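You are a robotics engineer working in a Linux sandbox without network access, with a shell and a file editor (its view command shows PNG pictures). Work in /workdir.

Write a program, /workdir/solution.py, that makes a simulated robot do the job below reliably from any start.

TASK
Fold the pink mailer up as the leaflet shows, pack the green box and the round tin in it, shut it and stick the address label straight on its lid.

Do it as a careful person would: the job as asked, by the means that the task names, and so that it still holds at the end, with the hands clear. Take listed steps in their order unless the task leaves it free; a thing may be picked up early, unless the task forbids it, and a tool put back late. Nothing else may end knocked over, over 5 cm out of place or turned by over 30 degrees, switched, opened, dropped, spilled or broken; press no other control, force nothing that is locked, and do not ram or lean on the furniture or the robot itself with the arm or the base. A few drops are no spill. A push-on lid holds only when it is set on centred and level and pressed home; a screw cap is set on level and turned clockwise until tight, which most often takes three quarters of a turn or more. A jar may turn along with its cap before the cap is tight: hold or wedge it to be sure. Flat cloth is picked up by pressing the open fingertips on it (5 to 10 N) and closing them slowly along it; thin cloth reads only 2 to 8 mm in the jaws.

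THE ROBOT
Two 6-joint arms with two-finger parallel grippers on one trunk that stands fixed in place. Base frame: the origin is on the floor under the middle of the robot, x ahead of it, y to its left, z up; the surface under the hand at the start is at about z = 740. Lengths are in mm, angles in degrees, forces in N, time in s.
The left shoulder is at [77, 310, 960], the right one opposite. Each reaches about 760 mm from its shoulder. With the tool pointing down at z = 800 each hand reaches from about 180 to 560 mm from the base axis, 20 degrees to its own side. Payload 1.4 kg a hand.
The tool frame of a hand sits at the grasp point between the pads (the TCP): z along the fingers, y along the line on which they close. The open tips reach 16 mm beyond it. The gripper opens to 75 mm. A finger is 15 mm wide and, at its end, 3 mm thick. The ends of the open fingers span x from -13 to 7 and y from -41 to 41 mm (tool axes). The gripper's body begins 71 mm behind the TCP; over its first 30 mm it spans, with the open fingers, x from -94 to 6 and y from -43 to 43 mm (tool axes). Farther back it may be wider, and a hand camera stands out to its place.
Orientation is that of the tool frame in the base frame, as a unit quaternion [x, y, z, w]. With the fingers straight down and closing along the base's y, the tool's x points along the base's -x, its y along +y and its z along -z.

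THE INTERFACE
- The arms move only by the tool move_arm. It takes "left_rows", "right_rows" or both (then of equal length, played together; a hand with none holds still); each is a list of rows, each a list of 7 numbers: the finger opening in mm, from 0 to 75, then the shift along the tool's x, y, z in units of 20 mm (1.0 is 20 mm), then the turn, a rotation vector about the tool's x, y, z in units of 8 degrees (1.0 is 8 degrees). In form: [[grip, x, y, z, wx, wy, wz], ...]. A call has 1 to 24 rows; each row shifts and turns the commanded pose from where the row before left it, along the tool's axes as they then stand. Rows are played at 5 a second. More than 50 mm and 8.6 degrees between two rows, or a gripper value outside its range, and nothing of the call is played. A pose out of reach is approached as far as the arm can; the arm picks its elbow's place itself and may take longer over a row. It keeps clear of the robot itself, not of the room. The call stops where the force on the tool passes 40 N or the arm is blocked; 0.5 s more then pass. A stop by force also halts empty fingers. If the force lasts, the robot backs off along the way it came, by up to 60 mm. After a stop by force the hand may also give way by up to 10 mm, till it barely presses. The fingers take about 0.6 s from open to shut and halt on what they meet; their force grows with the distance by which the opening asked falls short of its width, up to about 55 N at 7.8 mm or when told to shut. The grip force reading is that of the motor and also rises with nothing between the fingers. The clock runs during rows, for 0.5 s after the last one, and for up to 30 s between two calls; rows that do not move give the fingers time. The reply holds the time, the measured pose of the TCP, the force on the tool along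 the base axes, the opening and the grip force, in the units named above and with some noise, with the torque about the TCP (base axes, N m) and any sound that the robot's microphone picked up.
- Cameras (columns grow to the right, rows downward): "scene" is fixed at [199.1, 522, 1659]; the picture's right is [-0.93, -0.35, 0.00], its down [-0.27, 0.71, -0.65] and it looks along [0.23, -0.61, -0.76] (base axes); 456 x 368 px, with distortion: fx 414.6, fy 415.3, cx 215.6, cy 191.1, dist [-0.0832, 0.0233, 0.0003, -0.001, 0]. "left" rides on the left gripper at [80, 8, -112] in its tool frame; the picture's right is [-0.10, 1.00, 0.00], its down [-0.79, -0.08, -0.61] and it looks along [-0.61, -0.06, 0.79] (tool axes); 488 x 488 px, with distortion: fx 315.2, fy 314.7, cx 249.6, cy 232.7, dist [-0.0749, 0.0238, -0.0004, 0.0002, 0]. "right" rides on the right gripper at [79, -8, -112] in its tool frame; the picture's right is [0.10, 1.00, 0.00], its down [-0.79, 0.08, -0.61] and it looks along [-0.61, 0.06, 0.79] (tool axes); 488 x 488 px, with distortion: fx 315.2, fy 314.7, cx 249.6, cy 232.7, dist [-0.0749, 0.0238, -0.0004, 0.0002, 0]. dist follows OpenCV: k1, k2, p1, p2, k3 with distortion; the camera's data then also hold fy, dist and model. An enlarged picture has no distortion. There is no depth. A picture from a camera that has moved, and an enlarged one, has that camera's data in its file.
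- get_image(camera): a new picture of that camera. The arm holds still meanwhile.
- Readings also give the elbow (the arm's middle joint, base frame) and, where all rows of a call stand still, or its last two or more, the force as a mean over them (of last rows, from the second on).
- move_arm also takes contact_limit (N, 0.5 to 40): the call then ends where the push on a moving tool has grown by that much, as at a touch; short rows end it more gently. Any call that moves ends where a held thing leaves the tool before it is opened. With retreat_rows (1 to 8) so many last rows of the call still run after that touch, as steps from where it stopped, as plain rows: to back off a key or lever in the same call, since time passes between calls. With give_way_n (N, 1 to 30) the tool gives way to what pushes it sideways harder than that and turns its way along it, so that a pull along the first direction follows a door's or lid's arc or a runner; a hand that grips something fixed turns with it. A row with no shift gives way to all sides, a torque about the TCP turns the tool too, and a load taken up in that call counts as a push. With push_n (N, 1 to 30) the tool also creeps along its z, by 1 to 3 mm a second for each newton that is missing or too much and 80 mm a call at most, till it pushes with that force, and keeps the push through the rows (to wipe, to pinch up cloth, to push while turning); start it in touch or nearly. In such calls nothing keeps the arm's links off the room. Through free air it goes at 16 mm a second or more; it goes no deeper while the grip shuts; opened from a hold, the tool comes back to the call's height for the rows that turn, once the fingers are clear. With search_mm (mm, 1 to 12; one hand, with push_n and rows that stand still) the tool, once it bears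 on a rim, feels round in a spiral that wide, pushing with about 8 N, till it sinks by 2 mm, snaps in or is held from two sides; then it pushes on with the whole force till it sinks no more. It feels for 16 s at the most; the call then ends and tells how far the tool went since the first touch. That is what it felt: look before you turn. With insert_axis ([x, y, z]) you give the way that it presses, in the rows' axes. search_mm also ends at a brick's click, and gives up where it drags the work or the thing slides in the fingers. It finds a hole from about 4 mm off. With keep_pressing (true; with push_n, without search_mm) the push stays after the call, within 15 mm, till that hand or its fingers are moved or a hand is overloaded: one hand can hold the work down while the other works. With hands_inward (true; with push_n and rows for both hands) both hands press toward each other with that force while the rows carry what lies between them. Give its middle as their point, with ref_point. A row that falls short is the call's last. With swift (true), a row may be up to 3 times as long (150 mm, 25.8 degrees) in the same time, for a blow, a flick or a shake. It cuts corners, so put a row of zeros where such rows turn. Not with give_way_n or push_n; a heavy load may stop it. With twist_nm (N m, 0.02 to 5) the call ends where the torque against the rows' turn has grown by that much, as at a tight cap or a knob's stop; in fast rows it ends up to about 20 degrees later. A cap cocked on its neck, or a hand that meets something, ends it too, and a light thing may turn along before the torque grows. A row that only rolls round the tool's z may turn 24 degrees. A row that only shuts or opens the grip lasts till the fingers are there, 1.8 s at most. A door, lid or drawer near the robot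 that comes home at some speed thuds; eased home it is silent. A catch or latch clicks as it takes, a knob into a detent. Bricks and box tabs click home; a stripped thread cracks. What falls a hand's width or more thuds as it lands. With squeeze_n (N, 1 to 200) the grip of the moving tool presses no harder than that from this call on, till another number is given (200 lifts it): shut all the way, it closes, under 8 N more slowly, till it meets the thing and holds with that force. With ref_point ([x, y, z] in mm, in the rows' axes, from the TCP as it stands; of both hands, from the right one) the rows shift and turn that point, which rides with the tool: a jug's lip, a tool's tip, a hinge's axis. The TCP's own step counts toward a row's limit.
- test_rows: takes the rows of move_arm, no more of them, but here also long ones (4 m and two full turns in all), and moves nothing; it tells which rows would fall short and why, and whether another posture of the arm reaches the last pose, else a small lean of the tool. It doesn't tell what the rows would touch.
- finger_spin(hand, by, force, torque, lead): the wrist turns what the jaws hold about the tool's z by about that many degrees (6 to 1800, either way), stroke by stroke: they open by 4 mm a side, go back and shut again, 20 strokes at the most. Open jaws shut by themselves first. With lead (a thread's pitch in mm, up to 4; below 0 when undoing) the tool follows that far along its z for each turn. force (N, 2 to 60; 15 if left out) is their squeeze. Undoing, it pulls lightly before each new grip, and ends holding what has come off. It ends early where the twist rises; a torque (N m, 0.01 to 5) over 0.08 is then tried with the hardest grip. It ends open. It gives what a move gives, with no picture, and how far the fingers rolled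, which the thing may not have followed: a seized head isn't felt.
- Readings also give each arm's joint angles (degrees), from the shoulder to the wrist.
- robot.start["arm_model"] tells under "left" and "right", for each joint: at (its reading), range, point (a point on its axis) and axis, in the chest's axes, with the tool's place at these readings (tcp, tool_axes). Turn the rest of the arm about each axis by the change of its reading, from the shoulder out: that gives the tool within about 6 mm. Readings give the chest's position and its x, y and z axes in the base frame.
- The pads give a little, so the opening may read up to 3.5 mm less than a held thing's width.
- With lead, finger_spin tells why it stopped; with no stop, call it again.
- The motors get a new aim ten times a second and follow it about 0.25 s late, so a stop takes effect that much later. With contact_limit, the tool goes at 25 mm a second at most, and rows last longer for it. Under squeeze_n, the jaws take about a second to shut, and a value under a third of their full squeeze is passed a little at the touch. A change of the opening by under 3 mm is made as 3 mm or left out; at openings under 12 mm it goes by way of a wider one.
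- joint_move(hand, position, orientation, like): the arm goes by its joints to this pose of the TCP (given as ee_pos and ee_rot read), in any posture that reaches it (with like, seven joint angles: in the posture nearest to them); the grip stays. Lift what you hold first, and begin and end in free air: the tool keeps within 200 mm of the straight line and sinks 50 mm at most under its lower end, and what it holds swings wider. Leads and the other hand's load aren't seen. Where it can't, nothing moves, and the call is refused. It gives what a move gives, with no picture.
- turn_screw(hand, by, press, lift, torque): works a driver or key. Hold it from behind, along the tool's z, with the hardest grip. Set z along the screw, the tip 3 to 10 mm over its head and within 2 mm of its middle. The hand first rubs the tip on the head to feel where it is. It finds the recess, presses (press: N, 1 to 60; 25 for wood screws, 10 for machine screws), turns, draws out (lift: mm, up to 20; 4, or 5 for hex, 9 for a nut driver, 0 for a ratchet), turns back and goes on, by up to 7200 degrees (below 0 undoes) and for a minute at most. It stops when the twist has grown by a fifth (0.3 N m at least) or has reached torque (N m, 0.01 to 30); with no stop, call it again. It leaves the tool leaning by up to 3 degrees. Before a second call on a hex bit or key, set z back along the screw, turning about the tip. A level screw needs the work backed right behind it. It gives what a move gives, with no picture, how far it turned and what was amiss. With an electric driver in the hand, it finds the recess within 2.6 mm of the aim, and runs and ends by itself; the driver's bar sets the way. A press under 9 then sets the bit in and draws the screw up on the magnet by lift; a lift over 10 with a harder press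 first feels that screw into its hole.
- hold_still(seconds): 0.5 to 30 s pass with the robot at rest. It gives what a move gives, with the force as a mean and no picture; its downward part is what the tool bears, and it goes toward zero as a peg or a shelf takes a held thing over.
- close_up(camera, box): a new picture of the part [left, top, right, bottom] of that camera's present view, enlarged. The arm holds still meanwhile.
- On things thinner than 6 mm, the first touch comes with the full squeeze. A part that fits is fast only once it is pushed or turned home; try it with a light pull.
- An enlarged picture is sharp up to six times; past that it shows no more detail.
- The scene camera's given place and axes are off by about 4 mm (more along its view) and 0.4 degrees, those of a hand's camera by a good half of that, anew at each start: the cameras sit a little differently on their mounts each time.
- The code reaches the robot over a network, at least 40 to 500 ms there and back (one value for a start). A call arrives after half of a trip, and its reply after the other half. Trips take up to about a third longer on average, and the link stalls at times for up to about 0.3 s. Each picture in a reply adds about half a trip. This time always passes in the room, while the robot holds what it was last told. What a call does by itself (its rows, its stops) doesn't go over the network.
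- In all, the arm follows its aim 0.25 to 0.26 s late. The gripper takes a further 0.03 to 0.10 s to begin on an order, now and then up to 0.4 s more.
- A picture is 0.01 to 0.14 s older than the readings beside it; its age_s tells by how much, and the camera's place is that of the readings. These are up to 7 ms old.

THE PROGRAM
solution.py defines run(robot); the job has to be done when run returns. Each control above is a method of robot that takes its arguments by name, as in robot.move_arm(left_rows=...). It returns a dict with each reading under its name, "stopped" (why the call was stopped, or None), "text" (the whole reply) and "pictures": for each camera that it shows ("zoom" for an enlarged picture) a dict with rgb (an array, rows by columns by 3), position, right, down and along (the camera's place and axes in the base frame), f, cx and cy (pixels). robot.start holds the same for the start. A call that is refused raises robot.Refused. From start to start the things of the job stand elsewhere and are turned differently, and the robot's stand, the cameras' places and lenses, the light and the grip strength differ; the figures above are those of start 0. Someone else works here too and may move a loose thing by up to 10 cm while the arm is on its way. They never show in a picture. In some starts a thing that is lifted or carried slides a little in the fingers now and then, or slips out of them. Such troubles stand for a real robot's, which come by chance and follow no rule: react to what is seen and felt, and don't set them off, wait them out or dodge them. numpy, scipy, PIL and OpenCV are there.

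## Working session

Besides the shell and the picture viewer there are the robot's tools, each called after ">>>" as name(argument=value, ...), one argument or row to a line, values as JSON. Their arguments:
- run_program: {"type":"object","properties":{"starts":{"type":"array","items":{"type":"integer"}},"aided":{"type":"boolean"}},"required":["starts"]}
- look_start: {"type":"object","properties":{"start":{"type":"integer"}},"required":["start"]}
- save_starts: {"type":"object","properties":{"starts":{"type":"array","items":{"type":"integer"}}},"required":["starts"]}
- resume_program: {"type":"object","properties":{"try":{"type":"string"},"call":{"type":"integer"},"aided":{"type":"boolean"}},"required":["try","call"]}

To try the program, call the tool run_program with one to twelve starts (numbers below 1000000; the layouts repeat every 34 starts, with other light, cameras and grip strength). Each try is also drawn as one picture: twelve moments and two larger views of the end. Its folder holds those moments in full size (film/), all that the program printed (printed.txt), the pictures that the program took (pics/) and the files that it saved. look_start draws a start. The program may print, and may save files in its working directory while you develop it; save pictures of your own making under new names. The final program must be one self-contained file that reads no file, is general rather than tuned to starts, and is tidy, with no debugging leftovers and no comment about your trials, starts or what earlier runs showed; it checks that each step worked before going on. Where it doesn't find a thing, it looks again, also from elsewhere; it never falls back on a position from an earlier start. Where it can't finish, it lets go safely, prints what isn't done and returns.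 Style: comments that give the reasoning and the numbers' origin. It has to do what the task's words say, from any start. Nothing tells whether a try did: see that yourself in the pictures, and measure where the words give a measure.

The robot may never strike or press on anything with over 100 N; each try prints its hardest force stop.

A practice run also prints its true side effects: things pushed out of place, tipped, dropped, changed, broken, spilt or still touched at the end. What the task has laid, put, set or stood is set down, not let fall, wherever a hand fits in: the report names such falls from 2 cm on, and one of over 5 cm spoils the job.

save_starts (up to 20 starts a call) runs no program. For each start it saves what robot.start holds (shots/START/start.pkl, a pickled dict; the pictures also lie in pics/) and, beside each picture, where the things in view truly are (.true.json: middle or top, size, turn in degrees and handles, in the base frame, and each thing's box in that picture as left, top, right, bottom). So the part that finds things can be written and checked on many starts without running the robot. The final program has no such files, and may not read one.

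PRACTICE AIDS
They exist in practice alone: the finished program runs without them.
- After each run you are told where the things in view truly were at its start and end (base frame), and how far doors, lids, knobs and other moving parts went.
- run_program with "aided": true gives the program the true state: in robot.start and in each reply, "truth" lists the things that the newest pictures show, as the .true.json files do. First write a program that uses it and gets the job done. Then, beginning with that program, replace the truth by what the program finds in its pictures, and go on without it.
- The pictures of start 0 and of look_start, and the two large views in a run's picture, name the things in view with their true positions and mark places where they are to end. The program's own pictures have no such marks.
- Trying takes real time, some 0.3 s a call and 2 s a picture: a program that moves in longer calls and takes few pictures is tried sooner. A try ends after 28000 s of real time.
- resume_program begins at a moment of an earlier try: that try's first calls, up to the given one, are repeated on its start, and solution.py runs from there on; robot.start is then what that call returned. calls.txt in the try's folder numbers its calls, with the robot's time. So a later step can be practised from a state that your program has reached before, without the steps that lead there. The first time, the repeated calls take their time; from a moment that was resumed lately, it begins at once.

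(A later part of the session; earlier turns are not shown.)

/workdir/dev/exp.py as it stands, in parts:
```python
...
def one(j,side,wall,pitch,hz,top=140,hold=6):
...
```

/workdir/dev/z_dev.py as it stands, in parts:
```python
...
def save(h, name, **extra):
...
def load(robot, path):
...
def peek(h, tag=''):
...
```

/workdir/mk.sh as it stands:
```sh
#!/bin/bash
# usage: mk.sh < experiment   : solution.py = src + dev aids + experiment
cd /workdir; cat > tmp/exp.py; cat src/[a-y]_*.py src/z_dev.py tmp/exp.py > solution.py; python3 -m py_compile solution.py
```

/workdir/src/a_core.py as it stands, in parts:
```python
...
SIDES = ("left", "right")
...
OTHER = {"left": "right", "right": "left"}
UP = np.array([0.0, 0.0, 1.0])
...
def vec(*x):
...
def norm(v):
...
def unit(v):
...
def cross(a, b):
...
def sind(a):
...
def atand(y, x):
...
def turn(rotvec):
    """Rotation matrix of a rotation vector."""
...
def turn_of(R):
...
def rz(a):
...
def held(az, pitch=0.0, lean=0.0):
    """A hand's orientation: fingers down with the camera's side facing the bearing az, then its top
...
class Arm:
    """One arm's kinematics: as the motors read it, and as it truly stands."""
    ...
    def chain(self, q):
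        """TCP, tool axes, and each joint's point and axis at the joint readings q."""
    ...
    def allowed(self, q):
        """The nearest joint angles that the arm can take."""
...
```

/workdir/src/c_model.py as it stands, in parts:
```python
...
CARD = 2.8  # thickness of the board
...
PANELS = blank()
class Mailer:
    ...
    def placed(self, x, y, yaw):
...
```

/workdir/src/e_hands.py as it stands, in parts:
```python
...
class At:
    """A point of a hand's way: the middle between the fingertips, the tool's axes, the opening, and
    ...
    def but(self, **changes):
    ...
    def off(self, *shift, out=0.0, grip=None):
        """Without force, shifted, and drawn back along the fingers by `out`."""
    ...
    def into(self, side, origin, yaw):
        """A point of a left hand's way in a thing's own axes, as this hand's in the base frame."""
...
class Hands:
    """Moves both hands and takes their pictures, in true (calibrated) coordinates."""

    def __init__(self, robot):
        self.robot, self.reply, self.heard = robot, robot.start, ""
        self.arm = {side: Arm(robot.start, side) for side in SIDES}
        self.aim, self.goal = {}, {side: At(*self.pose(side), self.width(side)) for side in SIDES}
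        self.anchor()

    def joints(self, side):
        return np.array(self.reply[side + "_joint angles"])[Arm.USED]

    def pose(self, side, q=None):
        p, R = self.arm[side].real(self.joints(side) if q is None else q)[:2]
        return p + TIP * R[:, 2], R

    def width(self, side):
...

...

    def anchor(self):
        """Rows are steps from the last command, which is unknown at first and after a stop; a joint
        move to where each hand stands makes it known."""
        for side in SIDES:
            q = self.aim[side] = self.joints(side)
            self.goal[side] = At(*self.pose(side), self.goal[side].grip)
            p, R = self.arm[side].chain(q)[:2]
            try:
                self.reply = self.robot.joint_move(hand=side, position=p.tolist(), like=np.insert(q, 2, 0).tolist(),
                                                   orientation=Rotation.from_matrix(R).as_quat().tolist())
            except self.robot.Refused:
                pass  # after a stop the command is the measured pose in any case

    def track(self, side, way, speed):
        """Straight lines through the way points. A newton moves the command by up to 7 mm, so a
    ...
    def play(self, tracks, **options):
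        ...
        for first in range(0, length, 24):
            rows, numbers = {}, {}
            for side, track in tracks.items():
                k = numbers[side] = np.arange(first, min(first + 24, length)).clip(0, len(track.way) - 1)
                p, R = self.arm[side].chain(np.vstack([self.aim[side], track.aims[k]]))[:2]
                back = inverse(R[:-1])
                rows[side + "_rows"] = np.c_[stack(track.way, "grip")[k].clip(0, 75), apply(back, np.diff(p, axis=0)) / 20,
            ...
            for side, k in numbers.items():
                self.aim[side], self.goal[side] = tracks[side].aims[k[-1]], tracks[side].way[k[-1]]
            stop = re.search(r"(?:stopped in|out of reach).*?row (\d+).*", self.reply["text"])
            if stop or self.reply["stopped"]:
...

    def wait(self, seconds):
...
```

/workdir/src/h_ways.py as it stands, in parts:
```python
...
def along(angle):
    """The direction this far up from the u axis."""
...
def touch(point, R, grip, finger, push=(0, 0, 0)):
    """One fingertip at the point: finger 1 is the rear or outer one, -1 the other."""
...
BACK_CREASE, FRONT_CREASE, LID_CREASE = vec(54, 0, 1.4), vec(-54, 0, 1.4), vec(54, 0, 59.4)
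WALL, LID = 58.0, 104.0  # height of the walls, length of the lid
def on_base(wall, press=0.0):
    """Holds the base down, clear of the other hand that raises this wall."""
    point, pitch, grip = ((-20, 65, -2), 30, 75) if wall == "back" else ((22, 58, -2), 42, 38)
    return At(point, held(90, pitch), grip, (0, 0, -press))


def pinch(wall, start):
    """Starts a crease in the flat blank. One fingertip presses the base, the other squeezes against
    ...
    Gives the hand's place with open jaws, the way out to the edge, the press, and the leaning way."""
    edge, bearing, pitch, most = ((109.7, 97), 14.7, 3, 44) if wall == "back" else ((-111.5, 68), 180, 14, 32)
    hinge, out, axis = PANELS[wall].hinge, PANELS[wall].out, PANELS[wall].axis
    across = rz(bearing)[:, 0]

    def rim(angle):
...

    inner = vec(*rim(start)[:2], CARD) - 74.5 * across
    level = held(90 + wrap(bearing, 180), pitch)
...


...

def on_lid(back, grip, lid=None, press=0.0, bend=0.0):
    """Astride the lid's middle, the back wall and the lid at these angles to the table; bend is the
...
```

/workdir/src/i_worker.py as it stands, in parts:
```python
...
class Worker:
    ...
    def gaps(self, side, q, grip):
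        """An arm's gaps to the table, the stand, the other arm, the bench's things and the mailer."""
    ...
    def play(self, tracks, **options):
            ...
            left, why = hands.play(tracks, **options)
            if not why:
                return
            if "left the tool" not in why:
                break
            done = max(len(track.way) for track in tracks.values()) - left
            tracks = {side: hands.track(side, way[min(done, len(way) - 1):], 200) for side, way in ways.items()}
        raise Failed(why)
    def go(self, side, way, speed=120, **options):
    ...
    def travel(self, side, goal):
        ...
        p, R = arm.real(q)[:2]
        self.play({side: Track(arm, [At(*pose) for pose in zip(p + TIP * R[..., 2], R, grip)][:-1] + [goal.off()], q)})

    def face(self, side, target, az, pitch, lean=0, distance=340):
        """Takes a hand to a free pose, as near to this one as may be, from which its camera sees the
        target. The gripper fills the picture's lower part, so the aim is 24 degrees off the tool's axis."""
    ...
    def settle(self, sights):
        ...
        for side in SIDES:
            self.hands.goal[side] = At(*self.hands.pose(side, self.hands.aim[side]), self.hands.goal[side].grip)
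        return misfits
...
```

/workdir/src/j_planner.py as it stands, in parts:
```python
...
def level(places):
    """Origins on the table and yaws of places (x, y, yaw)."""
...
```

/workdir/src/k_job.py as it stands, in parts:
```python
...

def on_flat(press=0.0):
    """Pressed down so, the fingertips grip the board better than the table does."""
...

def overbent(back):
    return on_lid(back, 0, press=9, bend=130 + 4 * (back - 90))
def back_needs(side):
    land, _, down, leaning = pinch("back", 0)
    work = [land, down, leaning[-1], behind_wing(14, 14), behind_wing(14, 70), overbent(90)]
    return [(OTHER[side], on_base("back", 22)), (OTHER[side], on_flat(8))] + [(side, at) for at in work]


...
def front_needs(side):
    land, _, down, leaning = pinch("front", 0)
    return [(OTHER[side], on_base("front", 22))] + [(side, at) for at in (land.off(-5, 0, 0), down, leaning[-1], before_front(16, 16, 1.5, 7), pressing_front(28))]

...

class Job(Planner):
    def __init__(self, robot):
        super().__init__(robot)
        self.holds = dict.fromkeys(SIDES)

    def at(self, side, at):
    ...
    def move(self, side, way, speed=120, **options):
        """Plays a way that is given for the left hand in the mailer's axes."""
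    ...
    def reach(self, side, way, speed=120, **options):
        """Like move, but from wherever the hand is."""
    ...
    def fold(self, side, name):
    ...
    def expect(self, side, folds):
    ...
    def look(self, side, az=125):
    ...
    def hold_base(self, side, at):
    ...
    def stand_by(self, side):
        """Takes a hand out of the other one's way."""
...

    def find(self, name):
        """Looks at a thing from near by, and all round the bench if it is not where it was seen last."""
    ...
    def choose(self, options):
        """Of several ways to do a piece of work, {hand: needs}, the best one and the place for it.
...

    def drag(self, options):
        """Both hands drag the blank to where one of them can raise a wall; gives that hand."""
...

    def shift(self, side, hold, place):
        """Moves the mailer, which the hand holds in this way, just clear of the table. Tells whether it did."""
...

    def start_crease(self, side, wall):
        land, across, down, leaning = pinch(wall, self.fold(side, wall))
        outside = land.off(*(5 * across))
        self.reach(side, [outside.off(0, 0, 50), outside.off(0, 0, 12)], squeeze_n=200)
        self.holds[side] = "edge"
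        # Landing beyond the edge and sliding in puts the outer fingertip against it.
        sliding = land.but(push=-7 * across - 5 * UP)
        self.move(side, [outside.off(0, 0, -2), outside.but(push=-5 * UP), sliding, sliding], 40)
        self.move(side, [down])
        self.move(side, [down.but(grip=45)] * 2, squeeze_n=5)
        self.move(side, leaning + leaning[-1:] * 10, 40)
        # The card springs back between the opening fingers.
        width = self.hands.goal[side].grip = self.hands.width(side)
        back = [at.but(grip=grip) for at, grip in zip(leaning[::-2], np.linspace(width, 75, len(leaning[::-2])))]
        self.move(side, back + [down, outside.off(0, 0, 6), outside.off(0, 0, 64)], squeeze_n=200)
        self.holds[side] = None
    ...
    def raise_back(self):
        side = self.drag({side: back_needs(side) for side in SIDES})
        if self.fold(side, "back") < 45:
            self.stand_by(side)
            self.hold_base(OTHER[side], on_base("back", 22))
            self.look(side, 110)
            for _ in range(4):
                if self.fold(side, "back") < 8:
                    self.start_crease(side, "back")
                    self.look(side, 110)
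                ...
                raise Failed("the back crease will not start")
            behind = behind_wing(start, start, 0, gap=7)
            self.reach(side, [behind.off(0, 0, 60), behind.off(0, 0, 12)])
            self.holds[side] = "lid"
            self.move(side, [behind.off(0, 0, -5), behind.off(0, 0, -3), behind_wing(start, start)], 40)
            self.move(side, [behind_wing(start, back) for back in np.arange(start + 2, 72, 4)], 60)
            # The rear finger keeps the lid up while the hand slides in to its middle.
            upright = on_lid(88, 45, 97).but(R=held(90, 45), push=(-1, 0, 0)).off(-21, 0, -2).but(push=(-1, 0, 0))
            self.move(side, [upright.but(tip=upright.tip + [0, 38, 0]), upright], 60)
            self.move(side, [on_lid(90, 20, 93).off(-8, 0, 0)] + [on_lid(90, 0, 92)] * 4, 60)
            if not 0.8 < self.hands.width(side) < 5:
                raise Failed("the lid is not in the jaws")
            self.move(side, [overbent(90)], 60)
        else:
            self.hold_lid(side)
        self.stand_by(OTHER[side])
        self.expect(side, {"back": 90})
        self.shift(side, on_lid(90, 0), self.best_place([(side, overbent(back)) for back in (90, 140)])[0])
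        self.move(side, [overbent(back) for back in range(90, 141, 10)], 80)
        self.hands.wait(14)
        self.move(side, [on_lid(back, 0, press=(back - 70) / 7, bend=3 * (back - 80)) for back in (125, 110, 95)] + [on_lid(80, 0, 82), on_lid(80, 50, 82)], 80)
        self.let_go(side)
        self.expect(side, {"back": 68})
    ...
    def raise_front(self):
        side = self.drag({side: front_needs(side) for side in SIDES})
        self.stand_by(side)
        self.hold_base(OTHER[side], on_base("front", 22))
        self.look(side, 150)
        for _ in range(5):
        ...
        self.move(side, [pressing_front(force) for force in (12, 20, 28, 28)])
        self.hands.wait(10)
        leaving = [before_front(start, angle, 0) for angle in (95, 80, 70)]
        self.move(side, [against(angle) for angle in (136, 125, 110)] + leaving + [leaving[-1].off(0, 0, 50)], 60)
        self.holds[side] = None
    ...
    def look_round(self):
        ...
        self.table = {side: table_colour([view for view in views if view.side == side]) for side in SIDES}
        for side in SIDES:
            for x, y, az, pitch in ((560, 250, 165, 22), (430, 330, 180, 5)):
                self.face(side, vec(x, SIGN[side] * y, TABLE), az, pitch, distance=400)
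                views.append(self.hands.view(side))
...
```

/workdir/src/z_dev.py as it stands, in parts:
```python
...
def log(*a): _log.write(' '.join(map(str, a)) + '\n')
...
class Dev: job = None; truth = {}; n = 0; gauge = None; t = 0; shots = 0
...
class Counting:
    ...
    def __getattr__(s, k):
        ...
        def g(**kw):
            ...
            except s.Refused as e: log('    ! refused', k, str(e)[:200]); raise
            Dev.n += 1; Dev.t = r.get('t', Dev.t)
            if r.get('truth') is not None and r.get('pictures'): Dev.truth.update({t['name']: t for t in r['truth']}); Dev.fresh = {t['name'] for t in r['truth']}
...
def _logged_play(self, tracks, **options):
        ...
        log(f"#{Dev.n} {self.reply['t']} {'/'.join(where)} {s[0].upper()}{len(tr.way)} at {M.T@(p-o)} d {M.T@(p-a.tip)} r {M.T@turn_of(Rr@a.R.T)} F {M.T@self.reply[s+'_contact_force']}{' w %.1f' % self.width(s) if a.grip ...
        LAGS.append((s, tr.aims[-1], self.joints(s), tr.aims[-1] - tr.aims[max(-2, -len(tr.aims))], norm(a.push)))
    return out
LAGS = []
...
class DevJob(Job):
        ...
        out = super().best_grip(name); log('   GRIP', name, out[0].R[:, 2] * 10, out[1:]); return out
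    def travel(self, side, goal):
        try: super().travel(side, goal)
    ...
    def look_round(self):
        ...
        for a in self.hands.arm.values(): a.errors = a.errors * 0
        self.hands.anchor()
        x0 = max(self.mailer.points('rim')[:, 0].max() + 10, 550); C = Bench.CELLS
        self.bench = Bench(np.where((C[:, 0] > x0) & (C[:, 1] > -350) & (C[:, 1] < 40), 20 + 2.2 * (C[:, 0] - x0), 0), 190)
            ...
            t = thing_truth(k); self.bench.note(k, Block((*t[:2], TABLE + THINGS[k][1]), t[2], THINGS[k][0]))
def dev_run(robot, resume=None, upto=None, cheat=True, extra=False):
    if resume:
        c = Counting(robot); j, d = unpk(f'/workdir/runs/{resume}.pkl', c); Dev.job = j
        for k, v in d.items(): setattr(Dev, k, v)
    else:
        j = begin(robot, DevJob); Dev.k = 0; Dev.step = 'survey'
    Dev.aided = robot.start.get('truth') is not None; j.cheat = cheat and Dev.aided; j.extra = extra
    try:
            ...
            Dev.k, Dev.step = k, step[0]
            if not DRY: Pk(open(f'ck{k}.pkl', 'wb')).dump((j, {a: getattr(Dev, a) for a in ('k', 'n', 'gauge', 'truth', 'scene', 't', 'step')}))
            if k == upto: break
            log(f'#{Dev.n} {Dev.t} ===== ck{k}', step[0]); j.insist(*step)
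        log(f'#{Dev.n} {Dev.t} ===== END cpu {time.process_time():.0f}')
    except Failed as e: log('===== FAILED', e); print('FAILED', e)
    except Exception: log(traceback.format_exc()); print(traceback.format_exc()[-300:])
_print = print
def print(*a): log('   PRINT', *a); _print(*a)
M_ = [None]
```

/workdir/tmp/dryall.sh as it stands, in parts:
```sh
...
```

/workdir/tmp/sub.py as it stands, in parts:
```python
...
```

```bash
cd /workdir; cat > tmp/e.py <<'EOF'
exec(open('tmp/sub.py').read())
sub('e','''    """Moves both hands and takes their pictures, in true (calibrated) coordinates."""

    def __init__(self, robot):
        self.robot, self.reply, self.heard = robot, robot.start, ""
        self.arm = {side: Arm(robot.start, side) for side in SIDES}
        self.aim, self.goal = {}, {side: At(*self.pose(side), self.width(side)) for side in SIDES}
        self.anchor()
''','''    """Moves both hands and takes their pictures, in true (calibrated) coordinates."""

    FRICTION = vec(0.12, 0.38, 0.35, 0.25, 0.2, 0.17)  # degrees by which each joint trails when it moves

    def __init__(self, robot):
        self.robot, self.reply, self.heard = robot, robot.start, ""
        self.arm = {side: Arm(robot.start, side) for side in SIDES}
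        self.goal = {side: At(*self.pose(side), self.width(side)) for side in SIDES}
        # The last command is the wished joint angles, plus friction's lag on the side `slack` (-1 to 1)
        # to which each joint last moved, plus a trim for what the joints are found to be off besides.
        self.aim, self.wish, self.slack, self.trim = ({side: np.zeros(6) for side in SIDES} for _ in range(4))
        self.adrift = set()
        for side in SIDES:
            self.anchor(side)
''')
sub('e','''    def anchor(self):
        """Rows are steps from the last command, which is unknown at first and after a stop; a joint
        move to where each hand stands makes it known."""
        for side in SIDES:
            q = self.aim[side] = self.joints(side)
            self.goal[side] = At(*self.pose(side), self.goal[side].grip)
            p, R = self.arm[side].chain(q)[:2]
            try:
                self.reply = self.robot.joint_move(hand=side, position=p.tolist(), like=np.insert(q, 2, 0).tolist(),
                                                   orientation=Rotation.from_matrix(R).as_quat().tolist())
            except self.robot.Refused:
                pass  # after a stop the command is the measured pose in any case
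''','''    def halted(self, side):
        """After a stop the command is the pose that was measured then, a few millimetres from this one."""
        self.aim[side] = self.wish[side] = self.joints(side)
        self.goal[side] = At(*self.pose(side), self.goal[side].grip)
        self.adrift.add(side)

    def anchor(self, side):
        """Rows are steps from the last command. In free air, a joint move makes that known exactly."""
        self.halted(side)
        p, R = self.arm[side].chain(self.aim[side])[:2]
        with suppress(self.robot.Refused):
            self.reply = self.robot.joint_move(hand=side, position=p.tolist(), like=np.insert(self.aim[side], 2, 0).tolist(),
                                               orientation=Rotation.from_matrix(R).as_quat().tolist())
            self.adrift.remove(side)

    def commands(self, side, wishes):
        slacks = []
        for step in np.diff(np.vstack([self.wish[side], wishes]), axis=0):
            self.slack[side] = (self.slack[side] + step / 0.15).clip(-1, 1)
            slacks.append(self.slack[side])
        return self.arm[side].allowed(wishes + self.trim[side] + self.FRICTION * slacks)

    def retrim(self, side):
        """For a hand that has come to rest in free air: the next move makes up for what it is off."""
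        miss = self.wish[side] - self.joints(side)
        self.trim[side] = (self.trim[side] + 0.5 * miss * (np.abs(self.slack[side]) == 1)).clip(-1.5, 1.5)
        self.wish[side] = self.joints(side)
''')
sub('e','''            rows, numbers = {}, {}
''','''            rows, numbers, aims = {}, {}, {}
''')
sub('e','''                p, R = self.arm[side].chain(np.vstack([self.aim[side], track.aims[k]]))[:2]
''','''                aims[side] = self.commands(side, track.aims[k])
                p, R = self.arm[side].chain(np.vstack([self.aim[side], aims[side]]))[:2]
''')
sub('e','''                self.aim[side], self.goal[side] = tracks[side].aims[k[-1]], tracks[side].way[k[-1]]
''','''                self.aim[side], self.wish[side], self.goal[side] = aims[side][-1], tracks[side].aims[k[-1]], tracks[side].way[k[-1]]
''')
sub('e','''                self.anchor()
                return''','''                for side in SIDES:
                    self.halted(side)
                return''')
sub('i','''            if not why:
                return
''','''            if not why:
                for side in tracks:
                    if not hands.goal[side].push.any() and self.gaps(side, hands.joints(side)[None], [hands.width(side)]).min() > 3:
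                        hands.retrim(side)
                return
''')
sub('i','''[:-1] + [goal.off()], q)})
''','''[:-1] + [goal.off()], q)})
        if side in hands.adrift:
            hands.anchor(side)
''')
sub('i','''    def travel(self, side, goal):''','''    def haul(self, side, at, speed, within):
        """Goes to a point against friction. What the soft arm falls short by is added to its aim."""
        lead = np.zeros(3)
        for _ in range(4):
            self.go(side, [at.but(tip=at.tip + lead)], speed)
            miss = (at.tip - self.hands.pose(side)[0]) * [1, 1, 0]
            if norm(miss) < within:
                break
            lead += miss * min(1, 15 / norm(miss))

    def travel(self, side, goal):''')
sub('i','At(*self.hands.pose(side, self.hands.aim[side])','At(*self.hands.pose(side)')
sub('h','''    point, pitch, grip = ((-20, 65, -2), 30, 75) if wall == "back" else ((22, 58, -2), 42, 38)
    return At(point, held(90, pitch), grip, (0, 0, -press))
''','''    u, v, grip = (-28, 66, 75) if wall == "back" else (22, 58, 38)
    return At((u, v, 6 - press / 8), held(90, 42), grip, (0, 0, -press))
''')
sub('h','''    edge, bearing, pitch, most = ((109.7, 97), 14.7, 3, 44) if wall == "back" else ((-111.5, 68), 180, 14, 32)
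    hinge, out, axis = PANELS[wall].hinge, PANELS[wall].out, PANELS[wall].axis
    across = rz(bearing)[:, 0]
''','''    edge, most = ((109.7, 100), 44) if wall == "back" else ((-111.5, 74), 34)
    hinge, out, axis = PANELS[wall].hinge, PANELS[wall].out, PANELS[wall].axis
''')
s=open('src/h_ways.py').read(); a=s.index('    inner = vec(*rim(start)[:2], CARD)'); b=s.index('def on_lid(')
s=s[:a]+'''    inner, hold = vec(*rim(start)[:2], CARD) - 71.5 * out, -24 * UP
    upright, above = turn(axis * -1.5) @ held(90, 3), rim(start)[2] - 0.3
    way = []
    for angle in np.arange(start + 2, 135, 4.0):
        span = rim(angle) - inner
        tilt = atand(span[2], span @ out) - np.degrees(np.arcsin(above / np.hypot(span @ out, span[2])))
        if tilt > most:
            break
        Q = turn(axis * tilt)
        jaws = Q @ out * (span @ Q @ out) / 2
        lift = 2 * turn(axis * angle) @ UP
        way.append(At(inner + jaws - 2 * UP, Q @ upright, 30, hold, cross(-jaws, hold) + cross(span, lift)))
    return At(inner + 37.5 * out - 5 * UP, upright, 75, hold, cross(-20 * out, hold)), way


def behind_wing(start, back, force=1.0, gap=0.0):
    """The rear finger behind the lid's wing, which a started back crease has lifted off the table.
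    Drawn forward with `force` times what is needed, it raises lid and back wall; the lid's own
    crease gives 10 degrees meanwhile. Near its root the wing itself hardly bends."""
    lid = back + np.interp(back - start, [0, 25], [0, 10])
    point = BACK_CREASE + WALL * along(back) + 90 * along(lid) + [gap, np.interp(back, [20, 50], [106, 98]), 0]
    depth = min(80 * sind(start), 26) + np.interp(back - start, [0, 15, 40], [0, 5, 8])
    return touch(point - depth * along(88), held(90, np.interp(back, [20, 50], [32, 45]), -2),
                 np.interp(back, [35, 65], [75, 45]), 1, (-force * np.clip(300 / point[2], 2.5, 6), 0, 0))


'''+s[b:]; open('src/h_ways.py','w').write(s)
s=open('src/k_job.py').read()
a=s.index('def on_flat'); b=s.index('def overbent'); s=s[:a]+s[b:]
a=s.index('    def drag(self'); b=s.index('    def shift(self')
s=s[:a]+'''    def lay_out(self, wall, needs):
        """One hand drags the blank to where the other can raise this wall, and holds it down there.
        Gives that other hand. Pressed lightly, the fingertips grip the board better than the table does."""
        side, place = self.choose({side: needs(side) for side in SIDES})
        holder = OTHER[side]
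        self.stand_by(side)
        self.hold_base(holder, on_base(wall, 7))
        if norm(place - self.mailer.place) > 1:
            before, start, goal = self.hands.pose(holder), self.at(holder, on_base(wall, 7)), on_base(wall, 7).into(holder, *level(place))
            drag = 3 * unit(goal.tip - start.tip)
            self.go(holder, [start.but(push=start.push + drag)])
            self.haul(holder, goal.but(push=goal.push + drag), 60, 5)
            tip, R = self.hands.pose(holder)
            turned = turn_of(R @ before[1].T)[2]
            self.mailer = self.mailer.placed(*(tip + rz(turned) @ (self.mailer.origin - before[0]))[:2], self.mailer.yaw + turned)
        self.move(holder, [on_base(wall, 7), on_base(wall, 22)], 60)
        return side

'''+s[b:]
a=s.index('    def start_crease'); b=s.index('        self.move(side, leaning + leaning[-1:] * 10, 40)')
s=s[:a]+'''    def start_crease(self, side, wall):
        down, leaning = pinch(wall, self.fold(side, wall))
        self.reach(side, [down.off(0, 0, 55), down.off(0, 0, 28)], squeeze_n=200)
        self.move(side, [down.off(0, 0, 14)], 40)
        self.holds[side] = "edge"
        self.move(side, [down.off(0, 0, 2), down], 40)
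        self.move(side, [down.but(grip=45)] * 3, squeeze_n=11)
'''+s[b:]
open('src/k_job.py','w').write(s)
sub('k','''        self.move(side, leaning + leaning[-1:] * 10, 40)
''','''        self.move(side, leaning + leaning[-1:] * 10, 40)
        self.peek()
''')
sub('k','[down, outside.off(0, 0, 6), outside.off(0, 0, 64)]','[down, down.off(0, 0, 8), down.off(0, 0, 64)]')
sub('k','''    land, _, down, leaning = pinch("back", 0)
    work = [land, down, leaning[-1], behind_wing(14, 14), behind_wing(14, 70), overbent(90)]
    return [(OTHER[side], on_base("back", 22)), (OTHER[side], on_flat(8))] + [(side, at) for at in work]
''','''    down, leaning = pinch("back", 0)
    work = [down, leaning[-1], behind_wing(14, 14, 0, 6), behind_wing(14, 70), overbent(90)]
    return [(OTHER[side], on_base("back", 22))] + [(side, at) for at in work]
''')
sub('k','''    land, _, down, leaning = pinch("front", 0)
''','''    down, leaning = pinch("front", 0)
''')
sub('k','(land.off(-5, 0, 0), down,','(down,')
sub('k','''        side = self.drag({side: back_needs(side) for side in SIDES})
        if self.fold(side, "back") < 45:
            self.stand_by(side)
            self.hold_base(OTHER[side], on_base("back", 22))
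            self.look(side, 110)
            for _ in range(4):
                if self.fold(side, "back") < 8:
''','''        side = self.lay_out("back", back_needs)
        self.look(side, 110)
        if self.fold(side, "back") < 45:
            for _ in range(4):
                if self.fold(side, "back") < 10:
''')
sub('k','''            behind = behind_wing(start, start, 0, gap=7)
            self.reach(side, [behind.off(0, 0, 60), behind.off(0, 0, 12)])
            self.holds[side] = "lid"
            self.move(side, [behind.off(0, 0, -5), behind.off(0, 0, -3), behind_wing(start, start)], 40)
            self.move(side, [behind_wing(start, back) for back in np.arange(start + 2, 72, 4)], 60)
            # The rear finger keeps the lid up while the hand slides in to its middle.
            upright = on_lid(88, 45, 97).but(R=held(90, 45), push=(-1, 0, 0)).off(-21, 0, -2).but(push=(-1, 0, 0))
            self.move(side, [upright.but(tip=upright.tip + [0, 38, 0]), upright], 60)
            self.move(side, [on_lid(90, 20, 93).off(-8, 0, 0)] + [on_lid(90, 0, 92)] * 4, 60)
''','''            behind = behind_wing(start, start, 0, gap=6)
            self.reach(side, [behind.off(0, 0, 65), behind.off(0, 0, 30)])
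            self.holds[side] = "lid"
            self.move(side, [behind, behind_wing(start, start, 0), behind_wing(start, start)], 40)
            self.peek()
            self.move(side, [behind_wing(start, back) for back in np.arange(start + 2, 78, 4)], 60)
            self.peek()
            # The rear finger keeps the lid up while the hand slides in to its middle.
            upright = touch(on_lid(80, 0, 88).tip, held(90, 45, -2), 45, 1, (-2.5, -2, 0))
            self.haul(side, self.at(side, upright), 60, 6)
            self.peek()
            self.move(side, [on_lid(82, 20, 86).off(-8, 0, 0)] + [on_lid(82, 0, 85)] * 4, 60)
''')
sub('k','''            self.move(side, [overbent(90)], 60)
        else:''','''            self.move(side, [on_lid(82, 0, press=9, bend=110)], 60)
        else:''')
sub('k','''        self.expect(side, {"back": 90})
        self.shift(side, on_lid(90, 0),''','''        self.expect(side, {"back": 85})
        self.peek()
        self.shift(side, on_lid(85, 0),''')
sub('k','''        self.hands.wait(14)
''','''        self.hands.wait(14)
        self.peek()
''')
sub('k','''        side = self.drag({side: front_needs(side) for side in SIDES})
        self.stand_by(side)
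        self.hold_base(OTHER[side], on_base("front", 22))
''','''        side = self.lay_out("front", front_needs)
''')
sub('k','''        self.hands.wait(10)
''','''        self.hands.wait(10)
        self.peek()
''')
sub('z','''        self.hands.anchor()
''','''        for s in SIDES: self.hands.anchor(s)
''')
sub('z','''    def find(self, name):''','''    def peek(self, tag=''):
        if DRY or not Dev.aided: return
        if tag: return scene_shot(self, tag)
        self.hands.robot.get_image(camera='scene'); log(f'#{Dev.n}   >>', truth_line())
    def find(self, name):''')
sub('z','''LAGS.append((s, tr.aims[-1], self.joints(s), tr.aims[-1] - tr.aims[max(-2, -len(tr.aims))], norm(a.push)))''','''LAGS.append((s, tr.aims[-1], self.joints(s), tr.aims[-1] - tr.aims[max(-2, -len(tr.aims))], norm(a.push), self.trim[s], self.slack[s], where[-1], Dev.n))''')
sub('z','''def dev_run(robot, resume=None, upto=None, cheat=True, extra=False):
    if resume:
        c = Counting(robot); j, d = unpk(f'/workdir/runs/{resume}.pkl', c); Dev.job = j
''','''def dev_run(robot, upto=None, cheat=True, extra=False, tries=2):
    resume = robot.start['t'] > 1; Job.TRIES = tries
    if resume:
        key = lambda r: vec(r['t'], *r['left_joint angles'], *r['right_joint angles'])
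        cks = [(norm(np.load(f) - key(robot.start)), -os.path.getmtime(f), f[:-4]) for f in glob.glob('/workdir/runs/*/ck*.npy')]
        d, _, path = min(cks); log('RESUME', path, round(d, 1))
        c = Counting(robot); j, d = unpk(path + '.pkl', c); Dev.job = j
''')
sub('z','''            if k == upto: break
''','''            if not DRY: r = Dev.last; np.save(f'ck{k}.npy', vec(r['t'], *r['left_joint angles'], *r['right_joint angles']))
            if k == upto: break
''')
sub('z','''Dev.n += 1; Dev.t = r.get('t', Dev.t)''','''Dev.n += 1; Dev.t = r.get('t', Dev.t); Dev.last = r''')
sub('z','''('k', 'n', 'gauge', 'truth', 'scene', 't', 'step')''','''('k', 'n', 'gauge', 'truth', 'scene', 't', 'step')''')
sub('z','''    Dev.aided = robot''','''    Dev.last = robot.start; Dev.aided = robot''')
sub('z','''print(traceback.format_exc()[-300:])
''','''print(traceback.format_exc()[-300:])
    pickle.dump(LAGS, open('lags.pkl', 'wb'))
''')
sub('k','''        for _ in range(4):
            if done():''','''        for _ in range(self.TRIES):
            if done():''')
sub('k','''class Job(Planner):
''','''class Job(Planner):
    TRIES = 4

''')
EOF
python3 tmp/e.py; echo "def run(robot): dev_run(robot, upto=2, extra=True, tries=1)" | ./mk.sh; tmp/dryall.sh 5 14 28 9; grep -a "PLAN\|=====" tmp/dry/5/log.txt
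```

```text
== 5: 0 slides; costs 133  #69 157.2 ===== END cpu 2
== 14: 0 slides; costs 149  #63 150.6 ===== END cpu 2
== 28: 0 slides; costs  #64 152.4 ===== END cpu 2
== 9: 0 slides; costs 22 99 30  #73 164.4 ===== END cpu 2
#4 0.0 ===== ck0 raising the back wall
   PLAN [338. -79.   2.] -> [328. -83.   3.] cost 1 () 0.2s
   PLAN [338. -79.   2.] -> [332.  47.   3.] cost 133 () 0.2s
   PLAN [343.9 -68.6   2.4] -> [372. -67.  -1.] cost 1 () 0.1s
#43 90.2 ===== ck1 raising the front wall
   PLAN [372. -67.  -1.] -> [358. -67.   0.] cost 1 () 0.2s
   PLAN [372. -67.  -1.] -> [372. -67.  -1.] cost 0 () 0.0s
#69 157.2 ===== END cpu 2
```

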